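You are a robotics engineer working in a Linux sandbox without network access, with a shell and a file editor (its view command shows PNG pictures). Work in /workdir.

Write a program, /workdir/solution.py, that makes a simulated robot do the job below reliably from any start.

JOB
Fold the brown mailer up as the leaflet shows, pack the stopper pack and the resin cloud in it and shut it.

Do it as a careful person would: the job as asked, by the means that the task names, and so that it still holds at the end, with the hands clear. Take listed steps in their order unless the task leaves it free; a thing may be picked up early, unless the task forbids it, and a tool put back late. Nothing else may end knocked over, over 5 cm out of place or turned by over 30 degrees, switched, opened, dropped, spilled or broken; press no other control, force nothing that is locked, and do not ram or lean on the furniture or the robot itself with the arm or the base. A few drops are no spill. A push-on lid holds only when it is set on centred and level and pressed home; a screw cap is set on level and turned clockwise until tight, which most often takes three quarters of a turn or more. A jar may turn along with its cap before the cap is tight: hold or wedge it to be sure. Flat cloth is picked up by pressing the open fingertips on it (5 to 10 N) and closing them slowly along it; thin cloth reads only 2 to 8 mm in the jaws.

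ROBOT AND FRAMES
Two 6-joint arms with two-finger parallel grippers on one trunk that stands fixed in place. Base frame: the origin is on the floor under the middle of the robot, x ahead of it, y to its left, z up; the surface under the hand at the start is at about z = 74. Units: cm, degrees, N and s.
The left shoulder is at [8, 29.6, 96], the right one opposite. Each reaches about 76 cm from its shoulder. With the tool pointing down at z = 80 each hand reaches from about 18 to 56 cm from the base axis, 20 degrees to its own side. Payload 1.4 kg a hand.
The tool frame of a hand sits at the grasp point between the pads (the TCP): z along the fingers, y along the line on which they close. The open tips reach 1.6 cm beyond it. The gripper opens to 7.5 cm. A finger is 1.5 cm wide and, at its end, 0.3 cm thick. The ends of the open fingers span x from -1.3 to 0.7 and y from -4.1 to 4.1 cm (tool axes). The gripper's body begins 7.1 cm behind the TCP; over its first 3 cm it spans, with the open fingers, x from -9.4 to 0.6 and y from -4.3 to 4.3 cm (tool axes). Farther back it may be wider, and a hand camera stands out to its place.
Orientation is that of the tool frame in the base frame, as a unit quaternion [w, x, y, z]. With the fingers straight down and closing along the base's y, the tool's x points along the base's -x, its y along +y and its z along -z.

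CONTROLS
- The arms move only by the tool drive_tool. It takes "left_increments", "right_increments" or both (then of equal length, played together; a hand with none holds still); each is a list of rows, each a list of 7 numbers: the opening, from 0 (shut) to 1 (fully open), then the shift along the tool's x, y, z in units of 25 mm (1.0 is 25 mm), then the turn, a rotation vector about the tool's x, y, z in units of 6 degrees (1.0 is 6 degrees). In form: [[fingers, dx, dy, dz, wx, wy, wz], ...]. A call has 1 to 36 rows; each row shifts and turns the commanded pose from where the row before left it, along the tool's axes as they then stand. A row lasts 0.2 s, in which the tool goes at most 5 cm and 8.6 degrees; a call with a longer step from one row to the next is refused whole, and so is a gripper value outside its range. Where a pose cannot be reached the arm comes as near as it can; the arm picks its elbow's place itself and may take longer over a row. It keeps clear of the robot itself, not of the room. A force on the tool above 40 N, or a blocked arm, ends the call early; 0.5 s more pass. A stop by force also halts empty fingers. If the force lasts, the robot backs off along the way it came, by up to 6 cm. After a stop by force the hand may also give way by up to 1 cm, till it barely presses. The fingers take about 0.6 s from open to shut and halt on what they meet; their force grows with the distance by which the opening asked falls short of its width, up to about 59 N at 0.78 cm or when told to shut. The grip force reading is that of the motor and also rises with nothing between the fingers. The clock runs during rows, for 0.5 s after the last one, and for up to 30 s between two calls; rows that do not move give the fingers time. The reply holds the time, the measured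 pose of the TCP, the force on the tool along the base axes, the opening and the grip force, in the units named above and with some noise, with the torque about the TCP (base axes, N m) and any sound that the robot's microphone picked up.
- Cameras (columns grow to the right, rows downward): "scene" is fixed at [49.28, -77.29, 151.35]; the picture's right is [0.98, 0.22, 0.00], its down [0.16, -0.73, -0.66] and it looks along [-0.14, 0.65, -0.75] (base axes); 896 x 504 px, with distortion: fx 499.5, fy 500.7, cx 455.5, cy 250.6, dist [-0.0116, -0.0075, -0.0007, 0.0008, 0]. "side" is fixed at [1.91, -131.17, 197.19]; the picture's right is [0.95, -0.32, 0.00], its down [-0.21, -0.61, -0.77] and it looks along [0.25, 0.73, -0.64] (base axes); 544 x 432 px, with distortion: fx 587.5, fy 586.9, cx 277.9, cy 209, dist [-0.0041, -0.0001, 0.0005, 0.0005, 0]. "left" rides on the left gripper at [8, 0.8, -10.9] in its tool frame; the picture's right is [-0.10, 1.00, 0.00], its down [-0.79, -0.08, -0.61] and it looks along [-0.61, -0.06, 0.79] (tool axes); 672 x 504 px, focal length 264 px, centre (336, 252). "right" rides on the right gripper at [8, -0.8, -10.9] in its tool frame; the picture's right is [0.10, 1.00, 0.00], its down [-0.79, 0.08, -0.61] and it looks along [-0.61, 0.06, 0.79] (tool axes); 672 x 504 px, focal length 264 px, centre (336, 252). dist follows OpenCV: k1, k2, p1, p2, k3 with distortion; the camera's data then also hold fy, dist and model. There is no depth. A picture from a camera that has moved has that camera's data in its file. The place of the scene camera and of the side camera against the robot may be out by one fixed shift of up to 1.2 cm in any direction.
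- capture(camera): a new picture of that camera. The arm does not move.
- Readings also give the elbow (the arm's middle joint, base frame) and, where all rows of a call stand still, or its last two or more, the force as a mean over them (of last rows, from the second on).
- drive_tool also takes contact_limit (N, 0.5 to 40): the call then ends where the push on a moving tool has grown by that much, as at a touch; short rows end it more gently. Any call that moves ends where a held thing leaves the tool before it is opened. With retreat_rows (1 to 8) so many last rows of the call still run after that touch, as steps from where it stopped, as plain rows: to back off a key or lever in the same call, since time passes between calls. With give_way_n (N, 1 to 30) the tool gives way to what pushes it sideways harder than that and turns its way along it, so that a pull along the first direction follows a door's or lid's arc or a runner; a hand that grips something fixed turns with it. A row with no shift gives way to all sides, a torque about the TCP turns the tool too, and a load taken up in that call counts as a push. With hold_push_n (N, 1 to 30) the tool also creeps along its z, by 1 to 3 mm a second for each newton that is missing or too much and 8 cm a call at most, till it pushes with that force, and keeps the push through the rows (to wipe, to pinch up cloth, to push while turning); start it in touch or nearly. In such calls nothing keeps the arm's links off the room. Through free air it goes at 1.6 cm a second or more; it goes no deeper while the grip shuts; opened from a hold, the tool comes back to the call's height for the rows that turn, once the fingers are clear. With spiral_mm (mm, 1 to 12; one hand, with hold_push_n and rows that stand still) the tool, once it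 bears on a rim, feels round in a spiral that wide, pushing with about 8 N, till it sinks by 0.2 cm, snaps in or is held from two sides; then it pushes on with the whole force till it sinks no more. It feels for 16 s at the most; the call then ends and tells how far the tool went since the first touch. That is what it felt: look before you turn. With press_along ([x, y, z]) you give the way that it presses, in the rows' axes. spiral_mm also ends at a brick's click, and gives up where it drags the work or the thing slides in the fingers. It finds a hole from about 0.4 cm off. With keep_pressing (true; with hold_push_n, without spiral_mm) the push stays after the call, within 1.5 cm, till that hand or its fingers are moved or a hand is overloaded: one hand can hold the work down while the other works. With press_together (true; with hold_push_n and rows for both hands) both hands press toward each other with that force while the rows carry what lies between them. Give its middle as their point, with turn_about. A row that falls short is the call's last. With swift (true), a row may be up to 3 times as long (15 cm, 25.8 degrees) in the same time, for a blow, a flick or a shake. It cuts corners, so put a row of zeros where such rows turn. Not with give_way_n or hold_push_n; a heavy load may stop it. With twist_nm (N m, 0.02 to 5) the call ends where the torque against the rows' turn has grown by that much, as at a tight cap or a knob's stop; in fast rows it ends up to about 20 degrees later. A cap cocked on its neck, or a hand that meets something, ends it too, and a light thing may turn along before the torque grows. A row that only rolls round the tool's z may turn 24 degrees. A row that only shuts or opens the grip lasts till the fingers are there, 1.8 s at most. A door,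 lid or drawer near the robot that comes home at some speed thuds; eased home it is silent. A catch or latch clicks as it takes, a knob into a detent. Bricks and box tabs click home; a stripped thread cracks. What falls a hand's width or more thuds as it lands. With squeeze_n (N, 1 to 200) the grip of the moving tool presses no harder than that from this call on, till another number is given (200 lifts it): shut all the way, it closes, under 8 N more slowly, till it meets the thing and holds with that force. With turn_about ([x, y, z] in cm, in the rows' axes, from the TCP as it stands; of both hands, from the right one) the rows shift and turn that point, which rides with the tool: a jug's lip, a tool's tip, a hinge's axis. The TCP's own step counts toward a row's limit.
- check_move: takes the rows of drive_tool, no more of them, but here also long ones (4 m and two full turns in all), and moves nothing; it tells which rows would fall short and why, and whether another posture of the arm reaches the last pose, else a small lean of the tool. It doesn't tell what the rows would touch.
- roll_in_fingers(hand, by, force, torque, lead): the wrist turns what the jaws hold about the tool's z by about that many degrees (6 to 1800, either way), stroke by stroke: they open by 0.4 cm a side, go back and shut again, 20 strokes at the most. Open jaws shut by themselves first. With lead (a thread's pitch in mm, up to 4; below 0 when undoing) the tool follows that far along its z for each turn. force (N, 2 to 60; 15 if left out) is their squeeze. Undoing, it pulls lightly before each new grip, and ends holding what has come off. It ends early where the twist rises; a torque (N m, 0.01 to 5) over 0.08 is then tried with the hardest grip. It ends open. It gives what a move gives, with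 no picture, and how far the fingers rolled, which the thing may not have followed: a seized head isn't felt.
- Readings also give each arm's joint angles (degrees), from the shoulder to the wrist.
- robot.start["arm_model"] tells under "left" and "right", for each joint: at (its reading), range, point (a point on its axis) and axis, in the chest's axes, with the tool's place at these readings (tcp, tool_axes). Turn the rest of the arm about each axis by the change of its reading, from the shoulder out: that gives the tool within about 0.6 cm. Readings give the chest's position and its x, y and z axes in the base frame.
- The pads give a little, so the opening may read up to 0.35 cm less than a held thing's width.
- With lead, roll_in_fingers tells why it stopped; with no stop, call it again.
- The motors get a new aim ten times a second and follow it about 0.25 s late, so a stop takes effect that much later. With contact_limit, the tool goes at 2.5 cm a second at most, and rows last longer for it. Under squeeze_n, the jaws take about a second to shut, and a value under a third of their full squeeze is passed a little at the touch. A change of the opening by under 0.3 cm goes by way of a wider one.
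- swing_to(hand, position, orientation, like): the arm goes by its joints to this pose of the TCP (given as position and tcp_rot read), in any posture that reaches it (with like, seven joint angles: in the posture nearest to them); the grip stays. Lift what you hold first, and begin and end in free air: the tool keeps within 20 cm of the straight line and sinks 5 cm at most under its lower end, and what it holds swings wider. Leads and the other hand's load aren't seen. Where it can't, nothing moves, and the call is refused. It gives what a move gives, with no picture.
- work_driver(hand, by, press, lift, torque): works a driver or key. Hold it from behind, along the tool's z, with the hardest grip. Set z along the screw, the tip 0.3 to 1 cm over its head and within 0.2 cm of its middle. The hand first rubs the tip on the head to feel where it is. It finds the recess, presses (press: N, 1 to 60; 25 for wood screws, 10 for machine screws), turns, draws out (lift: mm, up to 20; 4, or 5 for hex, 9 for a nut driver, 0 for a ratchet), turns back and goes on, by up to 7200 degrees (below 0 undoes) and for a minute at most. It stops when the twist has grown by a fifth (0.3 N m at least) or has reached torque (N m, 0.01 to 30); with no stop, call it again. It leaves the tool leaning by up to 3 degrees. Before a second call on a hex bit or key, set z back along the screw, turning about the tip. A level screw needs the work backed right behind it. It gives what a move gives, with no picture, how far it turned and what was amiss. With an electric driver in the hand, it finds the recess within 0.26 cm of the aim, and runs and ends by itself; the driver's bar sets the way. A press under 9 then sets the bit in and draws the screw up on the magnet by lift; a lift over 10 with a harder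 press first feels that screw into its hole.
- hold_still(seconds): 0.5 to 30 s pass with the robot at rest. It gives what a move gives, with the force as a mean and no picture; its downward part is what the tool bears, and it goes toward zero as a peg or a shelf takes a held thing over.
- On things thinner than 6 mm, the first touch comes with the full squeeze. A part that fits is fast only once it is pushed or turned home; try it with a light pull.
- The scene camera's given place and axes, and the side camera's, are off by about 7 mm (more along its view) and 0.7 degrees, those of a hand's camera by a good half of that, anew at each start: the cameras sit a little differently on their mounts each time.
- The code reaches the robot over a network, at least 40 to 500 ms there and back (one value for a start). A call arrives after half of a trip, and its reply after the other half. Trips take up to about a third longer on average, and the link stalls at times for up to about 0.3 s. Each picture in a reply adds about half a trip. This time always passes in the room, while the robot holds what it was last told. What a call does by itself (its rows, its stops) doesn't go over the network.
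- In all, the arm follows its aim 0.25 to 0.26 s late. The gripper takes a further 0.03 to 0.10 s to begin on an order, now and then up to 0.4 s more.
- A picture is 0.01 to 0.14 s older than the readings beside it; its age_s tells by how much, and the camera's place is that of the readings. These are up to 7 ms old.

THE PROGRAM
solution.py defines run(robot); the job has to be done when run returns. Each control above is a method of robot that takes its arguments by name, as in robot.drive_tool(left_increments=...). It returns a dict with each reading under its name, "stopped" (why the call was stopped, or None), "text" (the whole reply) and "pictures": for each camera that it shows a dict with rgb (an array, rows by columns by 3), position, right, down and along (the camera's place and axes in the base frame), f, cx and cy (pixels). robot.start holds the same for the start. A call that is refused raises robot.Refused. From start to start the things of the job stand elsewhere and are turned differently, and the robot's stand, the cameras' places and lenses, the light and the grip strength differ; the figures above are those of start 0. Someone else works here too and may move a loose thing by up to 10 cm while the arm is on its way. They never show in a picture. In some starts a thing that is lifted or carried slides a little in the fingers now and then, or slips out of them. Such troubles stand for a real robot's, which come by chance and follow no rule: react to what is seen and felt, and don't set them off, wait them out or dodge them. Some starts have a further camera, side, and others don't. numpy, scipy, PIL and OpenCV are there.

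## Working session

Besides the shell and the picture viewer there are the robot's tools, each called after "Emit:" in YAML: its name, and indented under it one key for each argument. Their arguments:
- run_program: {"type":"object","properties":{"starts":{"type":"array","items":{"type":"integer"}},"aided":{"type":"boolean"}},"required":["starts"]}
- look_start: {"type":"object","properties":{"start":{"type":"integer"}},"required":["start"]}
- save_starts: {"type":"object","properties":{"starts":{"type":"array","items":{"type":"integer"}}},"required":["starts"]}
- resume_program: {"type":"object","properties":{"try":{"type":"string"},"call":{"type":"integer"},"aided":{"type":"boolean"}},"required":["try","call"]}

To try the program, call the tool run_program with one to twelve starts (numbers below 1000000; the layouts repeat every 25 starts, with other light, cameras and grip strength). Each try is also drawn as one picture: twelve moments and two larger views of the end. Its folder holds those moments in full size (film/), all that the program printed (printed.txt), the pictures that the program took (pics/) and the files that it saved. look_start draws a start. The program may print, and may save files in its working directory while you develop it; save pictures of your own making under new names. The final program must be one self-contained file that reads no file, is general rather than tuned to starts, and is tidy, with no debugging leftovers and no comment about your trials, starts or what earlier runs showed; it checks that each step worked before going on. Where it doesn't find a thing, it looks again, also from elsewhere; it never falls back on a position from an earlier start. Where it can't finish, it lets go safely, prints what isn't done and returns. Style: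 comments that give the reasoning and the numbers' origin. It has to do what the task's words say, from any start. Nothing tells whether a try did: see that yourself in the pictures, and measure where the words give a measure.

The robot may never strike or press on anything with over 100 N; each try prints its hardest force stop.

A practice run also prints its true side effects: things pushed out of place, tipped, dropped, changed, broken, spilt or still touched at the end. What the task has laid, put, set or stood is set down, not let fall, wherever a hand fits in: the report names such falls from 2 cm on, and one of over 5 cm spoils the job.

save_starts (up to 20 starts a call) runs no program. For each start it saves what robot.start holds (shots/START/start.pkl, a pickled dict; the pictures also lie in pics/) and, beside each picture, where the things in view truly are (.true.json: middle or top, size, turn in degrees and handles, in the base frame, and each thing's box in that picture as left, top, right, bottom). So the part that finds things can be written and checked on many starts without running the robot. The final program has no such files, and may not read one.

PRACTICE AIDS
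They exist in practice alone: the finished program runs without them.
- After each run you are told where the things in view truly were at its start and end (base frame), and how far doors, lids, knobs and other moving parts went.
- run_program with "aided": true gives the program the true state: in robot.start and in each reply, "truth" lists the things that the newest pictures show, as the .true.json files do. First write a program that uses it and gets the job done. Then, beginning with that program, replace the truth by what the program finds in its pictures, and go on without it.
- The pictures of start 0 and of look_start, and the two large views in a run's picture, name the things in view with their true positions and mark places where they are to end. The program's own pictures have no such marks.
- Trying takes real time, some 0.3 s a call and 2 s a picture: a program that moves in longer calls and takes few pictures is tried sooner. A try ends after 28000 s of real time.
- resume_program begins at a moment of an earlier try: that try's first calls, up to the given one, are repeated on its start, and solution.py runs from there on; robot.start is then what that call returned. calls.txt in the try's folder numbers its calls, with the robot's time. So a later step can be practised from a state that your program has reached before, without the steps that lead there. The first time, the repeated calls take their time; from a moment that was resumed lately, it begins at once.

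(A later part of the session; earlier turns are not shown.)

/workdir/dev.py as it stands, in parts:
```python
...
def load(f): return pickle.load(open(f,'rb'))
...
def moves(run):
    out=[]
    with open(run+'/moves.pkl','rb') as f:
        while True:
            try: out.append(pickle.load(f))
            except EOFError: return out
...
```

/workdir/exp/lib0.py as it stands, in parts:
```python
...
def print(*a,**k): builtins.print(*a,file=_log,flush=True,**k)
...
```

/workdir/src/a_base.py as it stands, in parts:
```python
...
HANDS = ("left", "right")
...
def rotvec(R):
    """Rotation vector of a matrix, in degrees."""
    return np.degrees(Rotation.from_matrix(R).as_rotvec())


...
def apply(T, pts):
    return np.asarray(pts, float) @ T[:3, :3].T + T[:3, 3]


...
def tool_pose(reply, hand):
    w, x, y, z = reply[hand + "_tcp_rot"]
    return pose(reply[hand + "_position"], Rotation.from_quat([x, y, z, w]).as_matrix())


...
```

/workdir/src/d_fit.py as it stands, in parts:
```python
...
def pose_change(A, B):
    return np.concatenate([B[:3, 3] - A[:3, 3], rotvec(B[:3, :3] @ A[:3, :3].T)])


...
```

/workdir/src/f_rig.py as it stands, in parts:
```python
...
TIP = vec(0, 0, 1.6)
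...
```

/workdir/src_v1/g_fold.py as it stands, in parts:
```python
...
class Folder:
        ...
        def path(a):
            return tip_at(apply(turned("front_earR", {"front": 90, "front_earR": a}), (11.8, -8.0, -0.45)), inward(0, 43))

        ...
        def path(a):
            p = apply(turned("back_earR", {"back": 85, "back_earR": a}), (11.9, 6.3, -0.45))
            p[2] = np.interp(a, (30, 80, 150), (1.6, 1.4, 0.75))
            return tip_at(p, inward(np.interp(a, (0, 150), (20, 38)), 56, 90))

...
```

```bash
cd /workdir && V=1 ./lg 60/0 clear pb | grep -v "^spot" | sed -n '20,150p' | cut -c1-150; ls runs/060_start0 | head -30; ls sim exp
```

```text
140 40.6 12.0 -60 err -0.4 -1.2 -0 m 90/92
.141 l [3. -4.4 1. ] off [-0. 0.1 0.3] F [5 -1 1] g 7.5
.143 l [3. -7.9 0. ] off [0.1 -0.7 -0.1] F [0 -2 12] g 5.2
144 >> stopped in row 8 (left hand): the force on the tool passed its limit at 43 N (the readings are from after the stop); the commanded pose is now 
failed: a move ended early: stopped in row 8 (left hand): the force on the tool passed its limit at 43 N (the readings are from after the stop); the c
!! unreachable 145 left -23.1 [-16 73 -58 111 -36 54]
145 >> left hand out of reach, approached as far as the arm can: row 4 (row 4: joint 4 at its end (1 is at the shoulder); short by 1.6 cm and 1.0 degr
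.146 l [6. -6. 8.] off [1. 0.1 0.2] F [-4 2 0] g 7.2
147 42.7 12.3 -59 err -0.7 -1.2 1 front:-1~2(1) m 205/216
== fold front 1
150 42.8 12.4 -59 err -0.7 -1.1 1 m 245/249
160 40.7 12.2 -56 err -0.7 -1.2 1 m 252/259
.162 l [3. -4.4 6.2] off [0.9 0. 0.4] F [-1 1 1] g 7.5
163 40.8 12.2 -57 err -0.7 -1.2 0 m 144/153
.164 l [3. -4.4 1.4] off [1. 0. 0.4] F [1 0 2] g 7.5
165 40.8 12.2 -56 err -0.7 -1.1 1 m 99/108
.166 l [3. -4.4 1. ] off [1. 0. 0.4] F [0 -1 3] g 7.5
.168 l [3. -7.9 0. ] off [1.6 -0.7 -0.1] F [-2 -3 14] g 5.3
.169 l [3. -4.4 0. ] off [1. 0.5 -0.6] F [19 -18 25] g 4.8
.170 l [6. -4.4 1.9] off [1. 0.1 0.2] F [-3 1 -1] g 7.3
.171 l [6. -6. 8.] off [1.1 0.2 0.2] F [-4 2 0] g 7.3
172 40.9 12.6 -58 err -0.7 -1.2 -0 front:-2~2(0) m 218/228
== fold front 2
.173 l [3. -4.4 6.2] off [0.9 0. 0.3] F [5 -2 0] g 7.3
174 40.8 12.7 -58 err -0.8 -1.2 0 m 145/152
.175 l [3. -4.4 1.4] off [1. 0.1 0.3] F [0 -1 2] g 7.3
176 40.9 12.8 -58 err -0.8 -1.2 0 m 97/107
.177 l [3. -4.4 1. ] off [1.1 -0. 0.3] F [0 -1 3] g 7.3
.179 l [3. -7.9 0. ] off [1.6 -0.6 -0.1] F [2 -1 6] g 5.1
180 >> stopped in row 8 (left hand): the force on the tool passed its limit at 44 N (the readings are from after the stop); the commanded pose is now 
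failed: a move ended early: stopped in row 8 (left hand): the force on the tool passed its limit at 44 N (the readings are from after the stop); the c
!! unreachable 181 left -23.4 [-15 73 -58 111 -35 54]
181 >> left hand out of reach, approached as far as the arm can: row 3 (row 3: joint 4 at its end (1 is at the shoulder); short by 0.5 cm and 0.0 degr
.182 l [6. -6. 8.] off [0.9 -0. 0.1] F [-3 3 0] g 7.5
183 42.9 12.9 -57 err -0.8 -1.1 0 front:-1~2(1) m 208/215
== fold front 3
186 43.0 12.9 -57 err -0.8 -1.0 0 m 223/228
195 40.5 12.2 -56 err -0.8 -1.2 -0 m 252/257
.197 l [3. -4.4 6.2] off [0.9 -0.1 -0.1] F [6 -1 0] g 7.5
198 40.4 12.2 -56 err -0.8 -1.2 -0 m 140/147
.199 l [3. -4.4 1.4] off [1.1 -0.1 0. ] F [0 0 3] g 7.5
200 40.5 12.2 -56 err -0.8 -1.2 0 m 96/105
.201 l [3. -4.4 1. ] off [1.1 -0.2 -0. ] F [5 -2 2] g 7.5
.203 l [3. -7.9 0. ] off [1.5 -0.8 -0.1] F [-2 -3 17] g 5.7
.204 l [3. -4.4 0. ] off [1. -0.1 -0.6] F [0 -2 18] g 4.9
.205 l [6. -4.4 1.9] off [1.1 -0.1 -0.1] F [-5 2 -2] g 7.3
.206 l [6. -6. 8.] off [1. 0. 0.1] F [-4 2 0] g 7.3
207 40.5 12.2 -57 err -0.8 -1.1 0 front:2~2(4) m 215/227
== fold front 4
.208 l [3. -4.4 6.2] off [0.9 -0.1 0.1] F [5 -1 1] g 7.3
209 40.5 12.3 -57 err -0.9 -1.2 0 m 139/148
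.210 l [3. -4.4 1.6] off [1. -0.2 0.1] F [0 0 3] g 7.3
211 40.5 12.3 -57 err -0.8 -1.1 0 m 98/107
.212 l [3. -4.4 1. ] off [1.1 -0.2 0. ] F [3 -1 1] g 7.3
.214 l [3. -7.9 0. ] off [1.5 -0.8 -0.1] F [-4 -4 16] g 5.6
215 >> stopped in row 8 (left hand): the force on the tool passed its limit at 40 N (the readings are from after the stop); the commanded pose is now 
failed: a move ended early: stopped in row 8 (left hand): the force on the tool passed its limit at 40 N (the readings are from after the stop); the c
!! unreachable 216 left -21.1 [-15 70 -49 109 -36 55]
216 >> left hand out of reach, approached as far as the arm can: row 4 (row 4: joint 4 at its end (1 is at the shoulder); short by 1.7 cm and 0.0 degr
.217 l [6. -6. 8.] off [0.9 0.2 0.1] F [-3 3 -1] g 7.5
218 41.8 12.3 -56 err -0.8 -1.2 1 front:4~2(4) m 217/228
== fold front 5
.219 l [3. -4.4 6.2] off [0.7 0.1 0.1] F [3 -2 0] g 7.5
220 41.8 12.3 -56 err -0.8 -1.1 1 m 140/149
.221 l [3. -4.4 1.8] off [0.7 0.2 0.1] F [0 -2 2] g 7.5
222 41.8 12.3 -56 err -0.9 -1.1 1 m 90/100
.223 l [3. -4.4 1. ] off [0.8 0.2 0.1] F [0 -1 3] g 7.5
.225 l [3. -7.9 0. ] off [1.3 -0.7 -0.1] F [-4 -2 14] g 5.5
226 >> stopped in row 8 (left hand): the force on the tool passed its limit at 40 N (the readings are from after the stop); the commanded pose is now 
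failed: a move ended early: stopped in row 8 (left hand): the force on the tool passed its limit at 40 N (the readings are from after the stop); the c
!! unreachable 227 left -22.4 [-16 70 -53 110 -34 55]
227 >> left hand out of reach, approached as far as the arm can: row 4 (row 4: joint 4 at its end (1 is at the shoulder); short by 1.6 cm and 0.0 degr
.228 l [6. -6. 8.] off [0.4 -0.3 0.5] F [-4 2 -1] g 7.5
229 42.3 12.1 -55 err -0.8 -1.1 0 front:20~1(17) m 223/229
@pf 229 t=350 == fold back 0
232 42.3 12.2 -55 err -0.8 -1.1 -0 m 220/227
242 47.4 12.6 -52 err -1.0 -0.9 -0 m 237/256
.244 l [10. 4.2 6.2] off [0.3 -0.1 0.4] F [6 -6 1] g 7.3
245 47.4 12.9 -52 err -1.2 -0.7 -0 m 174/190
.246 l [10. 4.2 1.4] off [0.6 -0.2 0.6] F [0 -1 2] g 7.3
247 47.5 12.9 -52 err -1.2 -0.6 -0 m 178/191
.248 l [10. 4.2 1. ] off [0.6 -0.3 0.6] F [3 -3 0] g 7.3
.250 l [10. 7.6 0. ] off [0.6 -0. -0.2] F [0 1 9] g 5.1
.251 r [19.5 -1.5 1.4] off [1.3 0.3 -0.1] F [-1 -4 2] g 0.0
.253 l [10. 4.2 0. ] off [0.3 -0.4 -0.9] F [0 1 17] g 5.0
.254 l [13. 4.2 1.9] off [0.6 -0.2 0.4] F [-4 2 -2] g 7.1
.255 l [13. 6. 8.] off [0.4 -0. 0.3] F [-2 2 -2] g 7.5
256 47.1 12.3 -50 err -1.0 -0.6 0 back:-2~1(0) m 249/256
== fold back 1
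.257 l [10. 4.2 6.2] off [0.3 -0.1 0.4] F [6 -5 1] g 7.5
258 47.1 12.3 -50 err -1.1 -0.7 -0 m 181/187
.259 l [10. 4.2 1.4] off [0.4 -0.3 0.5] F [0 -1 3] g 7.5
260 47.1 12.2 -50 err -1.0 -0.8 -0 m 181/191
.261 l [10. 4.2 1. ] off [0.6 -0.2 0.5] F [0 0 0] g 7.5
.263 l [10. 7.6 0. ] off [0.7 0.2 -0.2] F [3 1 7] g 5.1
.264 l [10. 4.2 0. ] off [0.4 -0.3 -0.9] F [1 2 15] g 4.9
.265 l [13. 4.2 1.9] off [0.6 -0.2 0.2] F [-4 1 -2] g 7.1
.266 l [13. 6. 8.] off [0.4 0.1 0.2] F [2 -1 -3] g 7.4
267 46.6 11.7 -48 err -1.0 -0.7 0 back:-2~1(0) m 252/257
== fold back 2
.268 l [10. 4.2 6.2] off [0.3 -0. 0.5] F [6 -5 0] g 7.4
269 46.5 11.7 -48 err -1.0 -0.8 0 m 183/187
.270 l [10. 4.2 1.4] off [0.6 -0.1 0.5] F [0 0 3] g 7.4
271 46.6 11.7 -48 err -1.1 -0.7 0 m 180/191
.272 l [10. 4.2 1. ] off [0.7 -0.2 0.5] F [5 -4 1] g 7.4
.274 l [10. 7.6 0. ] off [0.6 0.3 -0.2] F [4 0 8] g 5.1
.275 l [10. 4.2 0. ] off [0.4 -0.2 -0.9] F [-1 5 13] g 4.9
.276 l [13. 4.2 1.9] off [0.7 -0.2 0.3] F [-5 2 -3] g 7.1
.277 l [13. 6. 8.] off [0.4 0.1 0.2] F [0 0 -2] g 7.4
278 46.2 11.2 -46 err -1.0 -0.7 0 back:-2~1(-0) m 252/255
== fold back 3
282 46.1 10.9 -45 err -0.8 -0.9 1 m 245/253
291 47.3 11.7 -49 err -0.9 -0.8 0 m 232/254
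293 47.3 11.5 -49 err -0.7 -0.9 0 m 230/232
302 47.7 11.9 -51 err -0.9 -0.9 -0 m 232/254
.304 l [10. 4.2 6.2] off [0.2 -0.1 0.2] F [5 -7 1] g 7.3
305 47.8 12.2 -51 err -1.1 -0.7 -0 m 184/190
.306 l [10. 4.2 1.4] off [0.5 -0.1 0.3] F [-1 1 1] g 7.3
307 47.9 12.2 -51 err -1.1 -0.6 -0 m 182/192
.308 l [10. 4.2 1. ] off [0.6 -0.2 0.2] F [6 -5 2] g 7.3
.310 l [10. 7.6 0. ] off [0.5 0.2 -0.3] F [-3 4 11] g 5.5
.311 r [19.5 -1.5 1.4] off [0.9 0.4 0.1] F [0 -1 4] g 0.0
313 >> stopped in row 6 (left hand): the held thing left the tool; the commanded pose is now the measured one
.314 l [10. 4.2 0. ] off [0.3 0.1 -0.8] F [0 5 15] g 5.0
.315 l [13. 4.2 1.9] off [0. -0.4 -0.3] F [-5 2 -2] g 7.1
.316 l [13. 6. 8.] off [-0.1 -0. -0.4] F [0 0 -3] g 7.5
317 47.5 11.7 -50 err -0.9 -0.7 0 back:0~1(2) m 254/257
== fold back 4
.318 l [10. 4.2 6.2] off [-0.2 -0.3 -0.1] F [8 -6 1] g 7.5
319 47.4 11.8 -50 err -1.0 -0.8 0 m 182/186
.320 l [10. 4.2 1.5] off [-0.2 -0.3 -0. ] F [3 -3 2] g 7.5
calls.txt
ck_back.pkl
ck_clear.pkl
ck_earsR.pkl
ck_front.pkl
ck_pb.pkl
ck_pf.pkl
ck_survey.pkl
f013_left.jpg
f013_right.jpg
f013_scene.jpg
f015_left.jpg
f017_left.jpg
f019_left.jpg
f021_left.jpg
f023_left.jpg
f026_right.jpg
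f028_right.jpg
f030_right.jpg
f032_right.jpg
f034_right.jpg
f068_right.jpg
f077_left.jpg
f080_left.jpg
f080_scene.jpg
f082_right.jpg
f091_left.jpg
f093_right.jpg
f102_left.jpg
f104_right.jpg
sim

exp:
dbg.py
e1.py
e2.py
e3.py
lib0.py
old_fold.py
```

```bash
cd /workdir && cat dev.py | head -60; cat > mv <<'E'
#!/usr/bin/env python3
# mv run/start from to : command vs reading per move (base frame)
import sys,glob,pickle
sys.path.insert(0,'/workdir')
from dev import *
n,_,st=sys.argv[1].partition('/')
d=sorted(glob.glob(f'/workdir/runs/{int(n):03d}_start'+(st or '*')))[-1]
f=open(d+'/moves.pkl','rb'); hs=sys.argv[4].split(',') if len(sys.argv)>4 else HANDS
np.set_printoptions(precision=1,suppress=True)
while 1:
    try: n,c,r=pickle.load(f)
    except EOFError: break
    if int(sys.argv[2])<=n<=int(sys.argv[3]):
        print(n,*[f"{h[0]} {apply(tool_pose(r,h),TIP)} lag {apply(tool_pose(r,h),TIP)-apply(c[h],TIP)} {pose_change(c[h],tool_pose(r,h))[3:]} F{np.round(r[h+'_force']).astype(int)} g{r[h+'_finger_gap']:.1f}/{r[h+'_grip_force']:.0f}".replace('  ',' ').replace('[ ','[') for h in hs])
E
chmod +x mv; mv mv mvs; ./mvs 60/0 66 76; ./mvs 60/0 94 101
```

```text
import glob,pickle,sys,json,time
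for f in sorted(glob.glob('/workdir/src/*.py')): exec(compile(open(f).read(),f,'exec'))
np.set_printoptions(precision=2,suppress=True,linewidth=200)
def load(f): return pickle.load(open(f,'rb'))
def draw(view,cam,angles,label='',scale=1):
    im=(255*(view.pic.rgb[:,:,::-1]/255)**.8).astype(np.uint8)
    im=cv2.resize(im,None,fx=scale,fy=scale,interpolation=cv2.INTER_CUBIC)
    for uv in view.visible_edges(cam,angles)[2]: cv2.circle(im,tuple((((uv+.5)*scale-.5)*16).astype(int).tolist()),14,(0,255,0),-1,cv2.LINE_AA,4)
    cv2.putText(im,label,(5,18),0,.55,(0,255,255)); return im
def grid(ims,cols,w=None,f='v/a.jpg'):
    if w: ims=[cv2.resize(i,(w,i.shape[0]*w//i.shape[1]),interpolation=cv2.INTER_AREA) for i in ims]
    h=max(i.shape[0] for i in ims); ims=[np.pad(i,((0,h-i.shape[0]),(0,0),(0,0))) for i in ims]
    ims+= [ims[0]*0]*(-len(ims)%cols)
    cv2.imwrite(f,np.vstack([np.hstack(ims[i:i+cols]) for i in range(0,len(ims),cols)]))
def moves(run):
    out=[]
    with open(run+'/moves.pkl','rb') as f:
        while True:
            try: out.append(pickle.load(f))
            except EOFError: return out
def lowest(h,T,gap=1):
    return min(min(min(a[2],b[2])-r for a,b,r in arm_capsules(h,T)),min(apply(T,P[P[:,2]<0])[:,2].min() for P in gripper_pieces(gap)))-74
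def chk(h,T,gap=1):
    q,m=joints_for(h,T); return f"{m:4.0f}/{self_clearance({h:T}):3.0f}/{lowest(h,T,gap):4.1f}"
MU=np.diag([-1.,1,1,1]); MY=np.diag([1.,-1,1,1])
def sd(h,T): return T if h=='right' else MU@T@MY
PL=[(40,0,-90),(44,0,-90),(48,0,-90),(44,7,-90),(46,14,-90),(44,16,-75),(42,20,-65),(44,0,-80),(44,0,-100)]
def table(label,Ts,gap=1,places=None):
    "Ts: right-hand poses in box frame; prints room/plate clearance per placement for both hands"
    s=''
    for h in HANDS:
        s+=' '+h[0]+':'
        lo=99
        for x,y,a in places or PL:
            B=pose((x,y,74),rz(a)); W=[B@sd(h,T) for T in Ts]
            s+=f" {min(joints_for(h,T)[1] for T in W):3.0f}/{min(9,min(self_clearance({h:T}) for T in W)):<2.0f}"; lo=min(lo,min(lowest(h,T,gap) for T in W))
    print(f'{label:14s}',s,f'low {lo:.1f}')
def fmap(jobs,yaws,xs=(38,42,46,50),ys=(-6,0,6,12,18)):
    "jobs: [(hand,[T..])]; prints least joint room (plate clearance x5) per placement"
    print('      '+' | '.join(f'yaw {a}'.ljust(4*len(ys)) for a in yaws)); print('  y   '+' | '.join(''.join(f'{y:4d}' for y in ys) for a in yaws))
    for x in xs:
        print(f'x {x}  '+' | '.join(''.join(f"{min(min(joints_for(h,W)[1],5*self_clearance({h:W})) for h,Ts in jobs for W in [pose((x,y,74),rz(a))@sd(h,T) for T in Ts]):4.0f}" for y in ys) for a in yaws))
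from scipy.spatial import ConvexHull
import functools,itertools
def _pp(n):
    ol=PANELS[n][3]; g=np.array([(x,y,.15) for x in np.arange(ol[:,0].min(),ol[:,0].max(),.9) for y in np.arange(ol[:,1].min(),ol[:,1].max(),.9)])
    return np.vstack([g[inside(ol,g)],EDGES[n][0],np.c_[ol,np.full(len(ol),.15)]])
PP={n:_pp(n) for n in PANELS}
@functools.lru_cache(None)
def hulls(gap):
    P=gripper_pieces(gap); P=[block((-9.4,.6),(-4.3,4.3),(-10,-7.1)),P[1],block((6.8,10),(-2.2,2.2),(-13.4,-10.2)),block((-1.5,7),(-.8,.8),(-12.6,-11))]+P[2:]
    names=['palm','motor','cam','rod']+[f'f{s}{i}' for s in '-+' for i in range(4)]
    return [(n,p,np.unique(ConvexHull(p).equations.round(5),axis=0)) for n,p in zip(names,P)]
def cloud(angles):
    ps=panel_poses(angles); return np.vstack([apply(ps[n],PP[n]) for n in PANELS]),np.concatenate([[n]*len(PP[n]) for n in PANELS])
def clear(T,gap,cl,work=(),B=None,hand='right'):
    "least clearance of the tool (box frame) to panels / table; fingers may touch panels in work"
    P,own=cl; Q=apply(inv(T),P); w=np.isin(own,work); best=(9,'')
    for n,V,E in hulls(gap):
        d=(Q@E[:,:3].T+E[:,3]).max(1)-.15
66 l [25.7 28.1 95.9] lag [0.3 0.2 0. ] [-0.1 -0.1 -0.2] F[-2 0 -2] g7.5/0 r [25.5 -27.8 95.8] lag [0.2 0.1 0.2] [0.2 -0.4 0.1] F[1 0 0] g7.5/0
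67 l [46.6 18.3 83.5] lag [0.4 0.1 0. ] [-0. -0.5 0.4] F[-7 3 0] g0.0/45 r [44.3 1.6 84. ] lag [0.2 0. 0.2] [0.2 -0.5 -0.5] F[-7 -6 -1] g0.0/45
69 l [46.6 18.3 75.8] lag [0.3 0.1 0.2] [0.1 -0.3 0.4] F[-3 1 2] g0.0/45 r [44.3 1.6 76.2] lag [0.1 -0.1 0.2] [-0. -0.2 -0.6] F[0 0 2] g0.0/45
70 l [45.9 18.5 74.4] lag [0.2 0.2 0.4] [0.1 -0.2 0.2] F[-5 1 8] g0.0/45 r [44.  1.3 74.6] lag [0.2 -0.1 0.5] [0.1 -0.2 -0.2] F[-6 -6 5] g0.0/45
71 l [45.9 18.5 74.4] lag [0.2 0.2 0.4] [0.1 -0.2 0.2] F[-4 1 7] g0.0/45 r [43.9 1.3 74.5] lag [0.2 -0.  0.6] [0.1 -0.2 -0.1] F[2 2 10] g0.0/45
72 l [37.1 16.9 74.5] lag [1.4 -0.  0.3] [0.1 -3.1 0.2] F[5 0 1] g0.0/45 r [44.4 2. 74.4] lag [-1.6 -1.3 0.6] [-2.8 3.7 -0.2] F[-1 -2 12] g0.0/45
73 l [35.9 16.9 74.6] lag [1.4 -0.2 0.3] [-0.3 -2.8 0. ] F[5 -2 2] g0.0/45 r [45.3 2.5 74.5] lag [-2.3 -1.9 0.6] [-4.  5.2 -0.1] F[1 0 14] g0.0/45
74 l [35.6 17. 74.5] lag [1.2 -0.3 0.3] [-0.2 -2.6 -0.1] F[4 -2 2] g0.0/45 r [46.1 3.2 74.5] lag [-2.3 -1.9 0.6] [-4.2 5.4 -0.2] F[2 1 16] g0.0/45
75 l [35.5 17.2 74.5] lag [1. -0.2 0.2] [-0.2 -2.1 0. ] F[5 -2 1] g0.0/45 r [46.  3.2 74.5] lag [-2.4 -2.  0.6] [-4.4 5.7 -0. ] F[1 0 18] g0.0/46
76 l [36.1 17. 83.5] lag [0. 0.1 0. ] [0.3 -0.3 -0.2] F[1 0 -3] g0.0/45 r [46.5 3.5 83.8] lag [0.1 -0. -0.2] [-0.  0.2 -0.1] F[2 1 -2] g0.0/46
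94 l [39.2 20. 75.9] lag [0.1 0. 0.3] [0.3 -0.3 -0.3] F[-3 0 2] g0.0/46 r [46.2 5.1 76.4] lag [0. 0.1 0.2] [0.1 -0.  0.1] F[-1 -1 1] g0.0/46
95 l [38.8 20.2 74.4] lag [0.1 0.1 0.2] [0.2 -0.3 -0.1] F[-4 1 5] g0.0/46 r [45.9 4.8 74.7] lag [0.2 0.2 0.7] [0.6 -0.4 0. ] F[2 2 8] g0.0/45
96 l [38.8 20.2 74.4] lag [0.1 0.1 0.4] [0.2 -0.2 -0.2] F[-3 0 8] g0.0/45 r [45.9 4.8 74.7] lag [0.2 0.2 0.7] [0.7 -0.2 0. ] F[0 0 9] g0.0/45
97 l [37.9 19.5 74.5] lag [2. 0.4 0.5] [1.4 -4.7 0.1] F[5 1 5] g0.0/45 r [45.8 5. 74.7] lag [-0.3 -0.3 0.6] [-0.2 0.5 -0.2] F[-7 -6 9] g0.0/44
98 l [36.4 18.8 74.5] lag [2.3 0.2 0.4] [0.8 -4.9 0.1] F[8 1 5] g0.0/45 r [45.8 5.1 74.7] lag [-0.6 -0.7 0.6] [-1.4 1.8 -0.1] F[2 1 11] g0.0/45
99 l [36.1 18.8 74.5] lag [2.4 -0.  0.4] [0.3 -5.1 -0.1] F[4 -1 4] g0.0/46 r [45.8 5.1 74.7] lag [-1. -1.  0.6] [-1.9 2.3 -0.1] F[2 2 13] g0.0/46
100 l [35.9 18.8 74.5] lag [2.3 -0.2 0.4] [0. -5.1 -0.4] F[5 0 4] g0.0/45 r [45.8 5.1 74.6] lag [-1.4 -1.4 0.6] [-2.7 3.1 0. ] F[-9 -9 12] g0.0/46
101 l [36.4 19.1 83.5] lag [0.1 0.1 0.1] [0.5 -0.3 -0.3] F[0 0 -3] g0.0/46 r [46.6 5.5 83.7] lag [0.1 -0.1 -0.3] [-0.2 0.3 -0.1] F[0 0 -3] g0.0/45
```

```bash
cd /workdir && ./mont v/a.jpg 2 1300 runs/060_start0/f140_left.jpg runs/060_start0/f247_left.jpg runs/060_start0/f389_right.jpg runs/060_start0/f409_right.jpg
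```

```text
(no output)
```

View /workdir/v/a.jpg

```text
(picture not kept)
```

```bash
cd /workdir && ls runs | tr '\n' ' '; python3 - <<'E'
from dev import *
for d in sorted(glob.glob('runs/0[2-6]*')):
    try: M=moves(d)
    except Exception as e: continue
    for n,c,r in M:
        for h in HANDS:
            if 5.05<r[h+'_finger_gap']<7.3 and r[h+'_grip_force']>2 and r[h+'_position'][2]<80: print(d[5:],n,h,r[h+'_finger_gap'],r[h+'_grip_force'],np.round(r[h+'_force']),np.round(r[h+'_wrist_torque'],1), round(rotvec(tool_pose(r,h)[:3,:3])[0]*0+np.degrees(np.arcsin(tool_pose(r,h)[2,1])),1))
E
```

```text
003_start0 004_start0 005_start0 006_start0 007_start0 008_start0 009_start0 010_start0 011_start4 012_start4 013_start4 014_start4 015_start4 016_start4 017_start4 018_start4 019_start18 020_start18 021_start4 022_start4 023_start4 024_start4 025_start4 026_start4 027_start4 028_start4 029_start4 030_start4 031_start10 032_start15 033_start15 034_start15 035_start15 036_start15 037_start15 038_start15 039_start15 040_start15 041_start15 042_start15 043_start15 044_start15 045_start15 046_start15 047_start15 048_start15 049_start15 050_start15 051_start15 052_start15 053_start15 054_start15 055_start15 056_start15 057_start15 058_start15 059_start13 060_start0 060_start19 021_start4 28 left 5.98 14.6 [-3. -0. 19.] [ 0.1 -0.5 -0. ] 1.1
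021_start4 30 left 5.98 14.4 [-5. -2. 26.] [ 0.3 -0.9 -0.1] -2.5
021_start4 32 left 5.98 14.6 [-3. -1. 25.] [ 0.2 -1.  -0.1] -5.6
021_start4 34 left 5.98 14.2 [-0. -5. 23.] [ 0.4 -0.9 -0.2] -8.3
021_start4 36 left 5.95 13.9 [-2. -2. 21.] [ 0.3 -0.9 -0.1] -12.1
021_start4 38 left 5.95 13.7 [-2. -2. 22.] [ 0.2 -1.  -0.1] -16.7
021_start4 40 left 5.95 14.0 [-3. -2. 20.] [ 0.2 -0.8 -0.1] -22.2
021_start4 42 left 5.95 13.6 [-3. -0. 18.] [ 0.1 -0.7 -0.1] -32.1
021_start4 44 left 5.95 13.4 [-2. -1. 18.] [ 0.2 -0.6 -0. ] -41.7
021_start4 46 left 5.93 12.9 [ 5. -5. 20.] [ 0.2 -0.6 -0.1] -44.5
021_start4 48 left 5.9 13.5 [ 1. -2. 20.] [ 0.1 -0.7  0. ] -46.5
028_start4 32 right 6.81 10.7 [-2. -0. 15.] [-0.2  0.5 -0.1] 0.5
028_start4 34 right 6.73 12.5 [ 2.  0. 24.] [-0.4  0.9 -0. ] -10.4
028_start4 40 right 6.68 10.4 [ 4.  2. 20.] [-0.4  0.7  0. ] -2.4
029_start4 34 left 7.15 11.8 [ 5. -1. 20.] [-0.2  0.5  0.1] -3.3
029_start4 36 left 7.1 10.2 [ 6. -2. 18.] [-0.3  0.8  0. ] 3.4
029_start4 53 left 7.02 10.7 [ 1.  1. 17.] [-0.1  0.2  0.1] -3.6
029_start4 55 left 6.97 8.8 [ 1.  1. 16.] [-0.3  0.6  0.1] 3.5
029_start4 57 left 6.89 12.2 [ 4. -1. 18.] [-0.3  0.8  0. ] 13.3
029_start4 59 left 5.77 4.9 [ 4.  0. 12.] [-0.   0.2  0.2] 29.6
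029_start4 61 left 5.62 7.5 [ 5.  2. 11.] [-0.2  0.4  0. ] 34.0
029_start4 72 left 6.94 12.4 [ 1.  4. 24.] [-0.4  0.8 -0.2] -0.7
029_start4 74 left 6.92 10.5 [ 1.  4. 23.] [-0.4  0.8 -0.2] 2.8
029_start4 76 left 6.68 8.1 [-2.  5. 23.] [-0.3  0.8 -0.2] 12.7
029_start4 78 left 5.54 8.5 [-2.  3. 12.] [-0.4  0.2  0.2] 28.8
029_start4 80 left 5.51 7.3 [8. 2. 6.] [-0.1  0.   0.2] 51.9
030_start4 116 left 6.6 6.7 [-2. -3. 20.] [ 0.2 -1.  -0.1] -5.7
030_start4 118 left 6.53 12.5 [ 2. -4. 21.] [ 0.2 -1.  -0.1] -15.8
032_start15 68 left 5.96 10.3 [-3. -0. 18.] [ 0.  -0.2 -0.1] 1.2
032_start15 70 left 5.92 15.6 [-4. -1. 12.] [ 0.2 -0.3  0. ] -45.3
032_start15 82 left 6.28 10.0 [-0. -0. 14.] [-0.1  0.2  0.1] -3.7
032_start15 84 left 6.28 9.7 [ 1.  1. 15.] [0.  0.2 0.1] -3.7
032_start15 85 left 6.24 15.4 [ 5. -2. 15.] [-0.1  0.4  0.1] -3.4
033_start15 82 left 6.28 13.6 [ 2.  0. 15.] [-0.1  0.3  0.1] -3.5
033_start15 84 left 6.26 13.1 [ 2. -0. 14.] [-0.   0.3  0.1] -3.6
033_start15 85 left 6.26 12.4 [ 2.  0. 15.] [-0.   0.4  0.1] -3.5
033_start15 98 left 6.22 10.3 [ 1.  0. 14.] [-0.1  0.3  0.1] -3.5
033_start15 100 left 5.61 10.7 [-2.  0. 19.] [0.  0.4 0.1] 53.7
060_start0 143 left 5.25 6.8 [-2. -1. 12.] [ 0.1 -0.2 -0.1] 3.1
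060_start0 168 left 5.33 10.8 [-2. -3. 14.] [ 0.1 -0.3  0.1] 2.9
060_start0 179 left 5.14 5.4 [-2.  1.  6.] [ 0.  -0.2  0. ] 3.1
060_start0 203 left 5.66 10.6 [-1. -3. 17.] [ 0.2 -0.1 -0. ] 2.8
060_start0 214 left 5.62 13.0 [-1. -6. 16.] [ 0.2 -0.2 -0. ] 2.9
060_start0 225 left 5.48 12.7 [ 1. -5. 14.] [ 0.2 -0.1  0.1] 3.2
060_start0 250 left 5.14 5.7 [1. 0. 9.] [-0.1  0.2 -0. ] -1.6
060_start0 251 left 5.14 5.0 [5. 0. 8.] [-0.1  0.2  0. ] -1.7
060_start0 252 left 5.14 5.2 [ 4. -0.  8.] [-0.1  0.2  0. ] -1.7
060_start0 263 left 5.11 5.7 [-2.  3.  8.] [-0.2  0.2  0.2] -1.6
060_start0 274 left 5.07 5.9 [-2.  3.  8.] [-0.2  0.1  0.1] -1.3
060_start0 310 left 5.55 14.8 [ 6.  0. 11.] [ 0.  -0.1  0.1] -1.6
060_start0 311 left 5.55 14.7 [ 3.  0. 11.] [ 0.1 -0.1  0. ] -1.6
060_start0 312 left 5.55 14.8 [ 0.  2. 11.] [-0.2  0.   0.1] -1.6
060_start0 324 left 5.96 8.0 [-2.  1. 15.] [0.1 0.  0.1] -1.8
060_start0 325 left 5.62 3.1 [ 4.  3. 19.] [-0.1  0.4 -0. ] 54.1
```

```bash
cd /workdir && V=1 ./lg 60/0 pb | grep -v "^spot" | sed -n '1,62p' | cut -c1-150; ./mont v/a.jpg 3 600 runs/060_start0/f383_right.jpg runs/060_start0/f389_right.jpg runs/060_start0/f395_right.jpg; sed -n 120,260p exp/old_fold.py
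```

```text
#### 060_start0
@pb 329 t=526 == fold front 0
.330 l [9. -11. 7.] off [-0.2 -0.2 0.2] F [-2 -1 1] g 3.0
331 47.3 11.5 -49 err -0.8 -1.0 1 m 223/238
.332 l [4.8 -9.1 1.4] off [-0. -0.3 0.2] F [4 0 3] g 3.0
.333 l [4.8 -8. 3.1] off [-0.1 -0.2 0. ] F [-5 -1 -4] g 0.4
.337 l [4.8 -5.2 4.3] off [-0.4 0.3 0.2] F [6 -2 2] g 0.3
.340 l [4.8 -1.8 2.5] off [-0.4 -0.2 0.7] F [2 -2 9] g 0.3
.342 l [4.8 -5.2 4.3] off [-0.3 -0.4 0.2] F [-2 1 5] g 0.3
.345 r [19.5 -1.5 1.4] off [0.8 1. 1.8] F [1 0 2] g 0.0
.349 l [6.9 -5.8 9.9] off [-0.1 -0.2 -0.1] F [-2 0 -2] g 3.0
.350 l [17. 2. 10.] off [-0.1 -0. -0.2] F [-1 4 -1] g 4.5
351 47.8 11.7 -55 err -0.7 -0.7 0 front:85~1(85?) m 302/311
@front 351 t=599 == fold back 0
.352 l [14.2 8.7 5. ] off [-0.1 -0.2 -0.4] F [1 3 0] g 4.5
353 47.8 11.8 -55 err -0.8 -0.7 0 m 213/230
.354 l [10.6 8. 2.7] off [-0.1 -0.2 -0.2] F [1 1 3] g 4.5
.357 l [10.8 2.5 2.8] off [-0.1 -0.4 -0.3] F [-1 3 4] g 0.2
.359 l [10.9 5.4 3.8] off [0.1 -0.2 -0.4] F [0 -3 2] g 0.2
.360 l [15.9 5.4 5.8] off [-0.2 -0.2 -0.3] F [-1 5 -4] g 3.0
.361 l [17. -3. 13.] off [-0.2 0. -0. ] F [-1 4 -1] g 7.4
362 47.6 11.9 -54 err -1.0 -0.8 0 back:84~1(85?) m 228/234
== fold back 1
.363 l [14.9 5.5 5.4] off [-0.1 -0.3 -0.2] F [1 -4 2] g 4.5
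364 47.5 11.9 -54 err -1.0 -0.9 0 m 145/153
.365 l [10.9 5.5 3.8] off [-0.2 -0.3 -0. ] F [2 -2 2] g 4.5
.367 l [10.8 2.5 2.8] off [-0.3 -0.3 0.2] F [5 2 7] g 0.2
.369 l [10.9 5.4 3.8] off [-0.1 0. -0. ] F [0 -4 2] g 0.2
.370 l [15.9 5.4 5.8] off [-0.1 -0.1 -0.3] F [-1 4 -3] g 3.0
.371 l [17. -3. 13.] off [-0.1 -0.1 -0.1] F [-1 4 -1] g 7.5
372 47.6 11.9 -53 err -1.0 -0.8 1 back:85~1(86?) m 226/233
@back 372 t=703
.373 l [10. -6. 8.1] off [0. -0.4 0. ] F [4 -2 1] g 4.0
374 47.7 11.8 -53 err -0.8 -0.8 1 m 185/210
.375 l [4.8 -5.6 4.3] off [0.1 -0.3 0.1] F [4 -2 2] g 3.5
.377 l [4.8 -5.2 4.3] off [0. -0.2 0.1] F [5 -2 5] g 0.3
.382 r [17. -3. 13.] off [0.4 1. 0.8] F [2 -5 1] g 7.5
383 47.7 11.3 -94 err -0.2 -0.9 1 tilt 1 m 189/230
== fold backER 0
.384 r [11.1 7.5 1.6] off [0.1 1.4 1.4] F [2 -7 3] g 0.0
.385 r [5.9 3. 0.8] off [1.2 2.7 0.9] F [11 -2 5] g 0.0
.387 r [14.1 0.5 4.3] off [0.1 1.5 1. ] F [-1 4 -3] g 0.0
.388 r [17. -3. 13.] off [0.3 1. 0.8] F [-1 -2 -2] g 7.5
389 47.1 11.6 -95 err 0.3 -1.1 0 backER:82~3(23?) m 202/220
== fold frontER 0
.390 r [11.2 -7.2 3. ] off [0.1 1.3 0.7] F [3 -4 3] g 0.0
.391 r [5.8 -3.2 3. ] off [0.2 1.9 0.8] F [-2 5 -1] g 0.0
.393 r [13.8 -2.4 6.7] off [0.2 1.4 0.7] F [0 -1 -2] g 0.0
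.394 r [17. -3. 13.] off [0.3 1.1 0.6] F [-2 4 0] g 7.5
395 48.4 11.2 -95 err 0.5 -1.1 0 frontER:86~3(81) m 247/275
@earsR 395 t=764 == fold outerR 0
.396 r [25.3 -1. 2.5] off [-0.1 1.4 0.8] F [1 -4 3] g 0.0
.398 r [20.7 -1. 1.7] off [0.4 1.7 0.3] F [1 -1 -4] g 0.0
.401 r [6.9 -1. 2.2] off [-0. 1.6 1.1] F [2 -2 1] g 2.3
.402 r [8.5 -1. 2.4] off [-0. 1.6 0.9] F [-7 5 -1] g 1.3
.403 r [8.5 -1. 2. ] off [-0. 1.5 1.2] F [-1 1 0] g 0.0
.404 r [8.5 -1. 1.4] off [-0. 1.6 1.1] F [6 -4 2] g 0.0
.405 r [8.5 -1. 0.9] off [-0. 1.6 1.1] F [-3 3 1] g 0.0
.406 r [8.5 -1. 0.4] off [-0.1 1.7 1.2] F [1 -1 1] g 0.0
.407 r [8.5 -1. 12. ] off [0.2 1.1 0.6] F [0 1 -4] g 7.5
.408 r [17. -3. 13.] off [0.2 1.1 0.8] F [1 -2 0] g 7.5
409 fit right 173 300 [-1.3 0.8 0.1 -0 -0.4 0.6]
        rig.look(hand); tell()
        rig.move({hand: at(a0)}, 0.7)
        rig.picture(hand); tell()
        rig.move({hand: (None, 0)}, squeeze_n=200)
        rig.picture(hand); tell()
        for a in (95, 120, max(a for a in range(120, 142) if self.room(hand, at(a)) > 2)):
            rig.move({hand: [at(b) for b in np.linspace(a0, a, 5)]}, 1, 5); a0 = a
            rig.picture("scene"); tell()
        rig.robot.hold_still(seconds=18)
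        rig.move({hand: [at(b) for b in np.linspace(135, 80, 6)]}, 1)
        rig.move({hand: [(None, 3), at(80, 5)]}, 1.5)
        self.est.assume("back", 80, 5)
        rig.picture("scene"); tell()

    def wall_grip(self, a=90, tilt=20, back=0, gap=0):
        T = tip_at((4.3, -5.15 + gap / 2, 4.3 + back), facing(lean(180, tilt), (1, 0, 0)))
        return turned("front", {"front": a - 90}) @ T

    def hold_side(self, hand):
        self.press_floor(hand, 19, -3, facing(lean(150, 30), (1, 0, 0)), 12)

    def front_wall(self, hand):
        rig, holder = self.rig, OTHER[hand]

        def scoop(a, gap, back=0, under=0):
            def edge(a):
                return 6.25 * vec(0, -cosd(a), sind(a))
            T = pose(edge(a) - edge(45) + (0, -under, 0)) @ self.wall_grip(45, 20, back, gap - 0.3)
            return self.put(hand, T), gap

        rig.move({hand: [(self.put(hand, tip_at((9, -11, 6), rx(25) @ facing(lean(180, 20), (1, 0, 0)))), 3)]}, 4)
        self.est.assume_box(self.est.box(), .4, 2); rig.look(hand); tell()
        a0 = self.est.angles()["front"]
        rig.move({hand: [scoop(a0, 3, 3, 0.5), scoop(a0, 3, 0, 0.5)]}, 1)
        rig.picture(hand); tell()
        rig.move({hand: [scoop(a0, 1.4), scoop(45, 0.4), (None, 0)]}, 0.5)
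        rig.picture(hand); tell()
        rig.move({holder: pose(3 * UP) @ rig.where(holder)})
        rig.move({hand: [self.put(hand, self.wall_grip(a)) for a in np.linspace(45, 90, 5)]}, 1)
        rig.picture("scene"); tell()
        self.carry(hand, pose((42, 14, 74), rz(-55)))
        rig.move({hand: [self.put(hand, self.wall_grip(a)) for a in np.linspace(90, 143, 7)]}, 1, 5)
        rig.picture("scene"); tell()
        rig.robot.hold_still(seconds=18)
        rig.move({hand: [self.put(hand, self.wall_grip(a)) for a in np.linspace(143, 90, 7)]}, 1)
        self.carry(hand, pose((43, 11, 74), rz(-64)))
        self.hold_side(holder)
        rig.move({hand: [self.put(hand, self.wall_grip(84)), (None, 3), self.put(hand, self.wall_grip(84, back=6))]}, 1.5)
        self.est.assume("front", 84, 4)
        rig.move({hand: self.put(hand, tip_at((17, 2, 10), facing(lean(180, 35), (1, 0, 0))))})
        rig.look(hand); tell()

    def take_front(self, hand):
        rig = self.rig
        a = self.est.angles()["front"]
        rig.move({hand: (self.put(hand, pose((2, 0, 0)) @ self.wall_grip(a, 40, 5)), 3.5)}, 4)
        rig.look(hand); tell()
        a = self.est.angles()["front"]
        rig.move({hand: [self.put(hand, self.wall_grip(a, 40)), (None, 0), self.put(hand, self.wall_grip(90, 40))]}, 1)
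        self.est.assume("front", 90, 3)

    def leave_front(self, hand):
        path = [self.wall_grip(88, 40, 5), pose((12, -2, 0)) @ self.wall_grip(88, 45, 8)]
        self.rig.move({hand: [(None, 3)] + [self.put(hand, T) for T in path]}, 1.5)

    def carry(self, hand, goal):
        B = self.est.box()
        T = inv(B) @ self.rig.aim(hand)
        self.rig.move({hand: [between(B, goal, s) @ T for s in np.linspace(0, 1, 5)]}, 2, 5)
        self.est.assume_box(goal, 0.5, 3)

    def push_flap(self, hand, name, path, end=155, hold=4):
        """Fold a flap with the shut fingertips; path gives the tool's pose for each angle of the flap."""
        rig, own = self.rig, name + LETTER[hand]

        def at(a, back=0):
            return self.put(hand, path(a) @ pose(-back * UP))

        a0 = self.est.angles()[own] - 28
        rig.move({hand: [(self.put(hand, pose((4.5, 0, 2)) @ path(a0)), 0), at(a0)]}, 3)
        for A in ((a0, 30), (30, 90), (90, end)):
            rig.move({hand: [at(a) for a in np.linspace(*A, 5)]}, 0.7)
            rig.picture(hand); tell()
        rig.robot.hold_still(seconds=hold)
        rig.move({hand: [at(a) for a in np.linspace(end, 65, 5)] + [at(65, 5)]}, 1.2)
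        self.est.assume(own, 0.6 * (end - 15), 8)
        rig.picture("scene"); rig.picture(hand); tell()

    def front_ear(self, hand):
        def path(a):
            return tip_at(apply(turned("front_earR", {"front": 90, "front_earR": a}), (11.8, -8.0, -0.45)), inward(0, 43))

        self.push_flap(hand, "front_ear", path)

    def back_ear(self, hand):
        def path(a):
            p = apply(turned("back_earR", {"back": 85, "back_earR": a}), (11.9, 6.3, -0.45))
            p[2] = np.interp(a, (30, 80, 150), (1.6, 1.4, 0.75))
            return tip_at(p, inward(np.interp(a, (0, 150), (20, 38)), 56, 90))

        self.push_flap(hand, "back_ear", path, 147)

    def wing(self, hand):
        rig = self.rig

        def at(a, gap, out=0):
            give = np.interp(a, (90, 110, 140, 178), (0, 0.4, 1.3, 2.4))
            p = apply(turned("wingR", {"back": 87, "wingR": a}), (11.0, 15.9, 0)) + (0, give, 0)
            point = TIP + (0, -max(gap, BOARD) / 2, out)
            G.pt[hand] = point * (1, SIDE[hand], 1)  # DEBUG
            return self.put(hand, tip_at(p, rx(-3) @ inward(min(a, 80), 60), point)), gap

        a0 = self.est.angles()["wing" + LETTER[hand]]
        rig.move({hand: [(at(a0, 0, 6)[0], 5), at(a0, 0)[0]]}, 2)
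        rig.picture(hand); tell()
        rig.move({hand: [(None, 0)] + [at(a, 0) for a in np.linspace(a0, 80, 9)]}, 1, 6)
        rig.picture(hand); tell()
        for A in ([at(85, 0.8), at(92, 1.5), at(100, 2.2), at(110, 2.6)], [at(a, 2.6) for a in np.linspace(110, 178, 6)]):
            rig.move({hand: A}, 0.5, 5)
            rig.picture(hand); tell()
        rig.move({hand: [at(a, 2.6) for a in np.linspace(178, 80, 6)] + [at(80, 2.6, 5)]}, 1.2)
        rig.picture(hand); tell()
        G.pt = {}  # DEBUG

    def pinch_wing(self, hand):
        def at(u, v, gap):
            point = TIP + (0, gap / 2, 0)
            G.pt[hand] = point * (1, SIDE[hand], 1)  # DEBUG
            return self.put(hand, tip_at((u, v, 13), rx(-2) @ inward(0, 58), point)), gap

        for path, step in (([at(14, 2.7, 6)], 3), ([at(7, 2.5, 5.5), at(5, 2.8, 5)], 0.8), ([at(4.2, 3.8, 3.3), at(4.4, 5.0, 0.6), None], 0.5),
                           ([at(5, 3, 5), at(8, 2.3, 6), at(14, 2.3, 6)], 1.2)):
            self.rig.move({hand: path}, step)
            self.rig.picture(hand); tell()
        G.pt = {}  # DEBUG

    def tuck(self, hand):
        rig = self.rig

        def at(a, gap, press=0):
            p = apply(turned("tuck", {"back": 88, "lid": 2, "tuck": a}), (0, 24.8, 0))
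```

View /workdir/v/a.jpg

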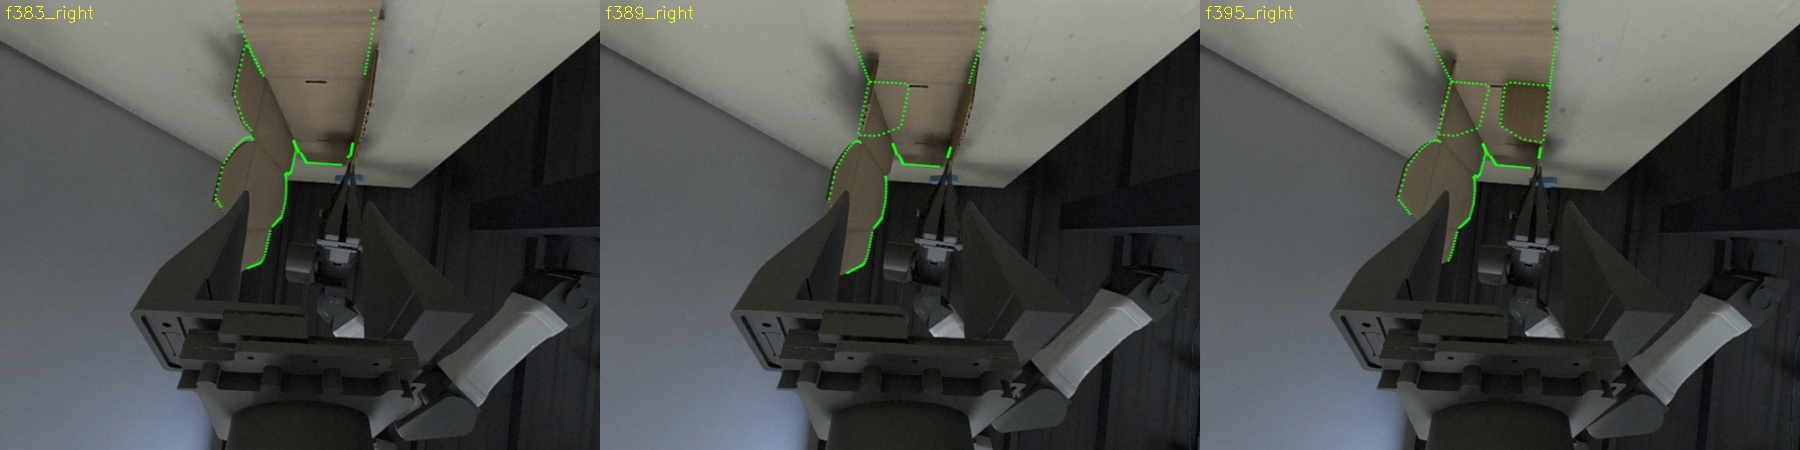

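```bash
cd /workdir && ./mvs 60/0 311 314; ./mvs 60/0 334 336 right;  ./mvs 60/0 143 146; python3 - <<'E'
from dev import *
for n,c,r in moves('runs/060_start0'):
    if n in (144,145,313,415): print(n,[l for l in r['text'].split('\n') if not l.startswith(('left_','right_','chest'))], r['left_joint angles'])
E
grep -n "^31[2-4]\|^14[45]" runs/060_start0/calls.txt | cut -c1-200
```

```text
311 l [48.6 24.9 73.9] lag [0.3 0.9 0.8] [2.3 -0.2 -0.1] F[3 0 11] g5.5/15 r [61.3 -3.5 76.8] lag [0.9 -0.5 0.1] [-0.5 -0.9 -1. ] F[-1 -1 4] g0.0/40
312 l [48.6 24.8 73.9] lag [0.3 0.8 0.8] [2.3 -0.2 -0.2] F[0 2 11] g5.5/15 r [60.7 -4. 74.8] lag [1.6 -0.3 1.5] [0.5 -2.5 -0.7] F[2 0 19] g0.0/40
313 l [48.4 24.6 75.7] lag [2.3 3.1 2.6] [-6.5 17.  1.2] F[-4 3 1] g5.1/0 r [60.9 -3.9 75.3] lag [1.8 -0.2 1.9] [0.9 -2.9 -0.6] F[-4 -2 5] g0.0/39
314 l [47.4 23.5 76.3] lag [1.1 1.9 3.1] [7.7 -4.9 2.6] F[4 3 15] g5.0/0 r [60.9 -3.9 75.2] lag [1.8 -0.1 1.9] [0.9 -2.9 -0.6] F[-6 -2 4] g0.0/40
334 r [60.9 -3.8 75.3] lag [1.9 -0.1 1.9] [1. -3.1 -0.6] F[-2 -1 4] g0.0/40
335 r [62.1 -4.2 82.4] lag [1.2 -0.3 1.1] [0.7 -2.2 -0.7] F[2 1 -2] g0.0/40
336 r [26.1 -27.9 95.1] lag [0.6 -0. -0.5] [0.6 -2.7 -0.7] F[3 0 2] g7.5/0
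143 l [32.4 9.5 74.1] lag [-0.1 -0.1 0.6] [0.3 0.4 0.1] F[-2 -1 12] g5.2/7 r [25.8 -28.  95.4] lag [0.3 -0.1 -0.1] [-0.3 0. -0.2] F[1 0 1] g7.5/0
144 l [35.2 10. 75.9] lag [-0.1 -1.9 2.8] [1.6 3.9 9.2] F[-9 2 4] g4.7/0 r [25.8 -28.  95.4] lag [0.3 -0.2 -0.1] [-0.4 0. -0.2] F[0 0 0] g7.5/0
145 l [36.4 10. 76.3] lag [-2.1 -2.2 -8.7] [-1.3 -1.8 0.5] F[4 -3 -2] g5.7/0 r [25.8 -28.  95.4] lag [0.3 -0.2 -0.1] [-0.4 0. -0.2] F[-2 1 1] g7.5/0
146 l [33. 14.3 82.7] lag [-0.4 0.9 0.2] [0.8 1. -2.2] F[4 -2 0] g7.2/0 r [25.8 -28.  95.4] lag [0.3 -0.2 -0.1] [-0.4 0. -0.2] F[0 0 0] g7.5/0
144 ['clock: 216.6', "left joints allow a turn about the tool's z of: [60.0, -170.0]", 'stops so far: 1, the hardest at 43 N', 'stopped in row 8 (left hand): the force on the tool passed its limit at 43 N (the readings are from after the stop); the commanded pose is now the measured one'] [20.2, 71.1, 0.0, 57.1, 85.6, 51.6, -50.6]
145 ['clock: 218.2', 'left hand out of reach, approached as far as the arm can: row 4 (row 4: joint 4 at its end (1 is at the shoulder); short by 1.6 cm and 1.0 degrees)', "left joints allow a turn about the tool's z of: [60.0, -10.0]", 'stops so far: 1, the hardest at 43 N'] [19.5, 70.8, 0.0, 55.5, 85.7, 51.4, -51.1]
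313 ['clock: 493.0', "left joints allow a turn about the tool's z of: [80.0, -160.0]", 'stops so far: 4, the hardest at 44 N', 'stopped in row 6 (left hand): the held thing left the tool; the commanded pose is now the measured one'] [20.1, 42.4, 0.0, 102.4, 19.5, 113.2, -35.6]
415 ['clock: 817.7', "right joints allow a turn about the tool's z of: [70.0, -170.0]", 'stops so far: 5, the hardest at 44 N', 'stopped in row 15 (right hand): the held thing left the tool; the commanded pose is now the measured one'] [6.7, 36.6, 0.0, 101.8, 37.8, 49.0, -89.5]
144:144 216.6 s drive_tool
145:145 218.2 s drive_tool
312:312 491.1 s drive_tool
313:313 493.0 s drive_tool
314:314 494.3 s drive_tool
```

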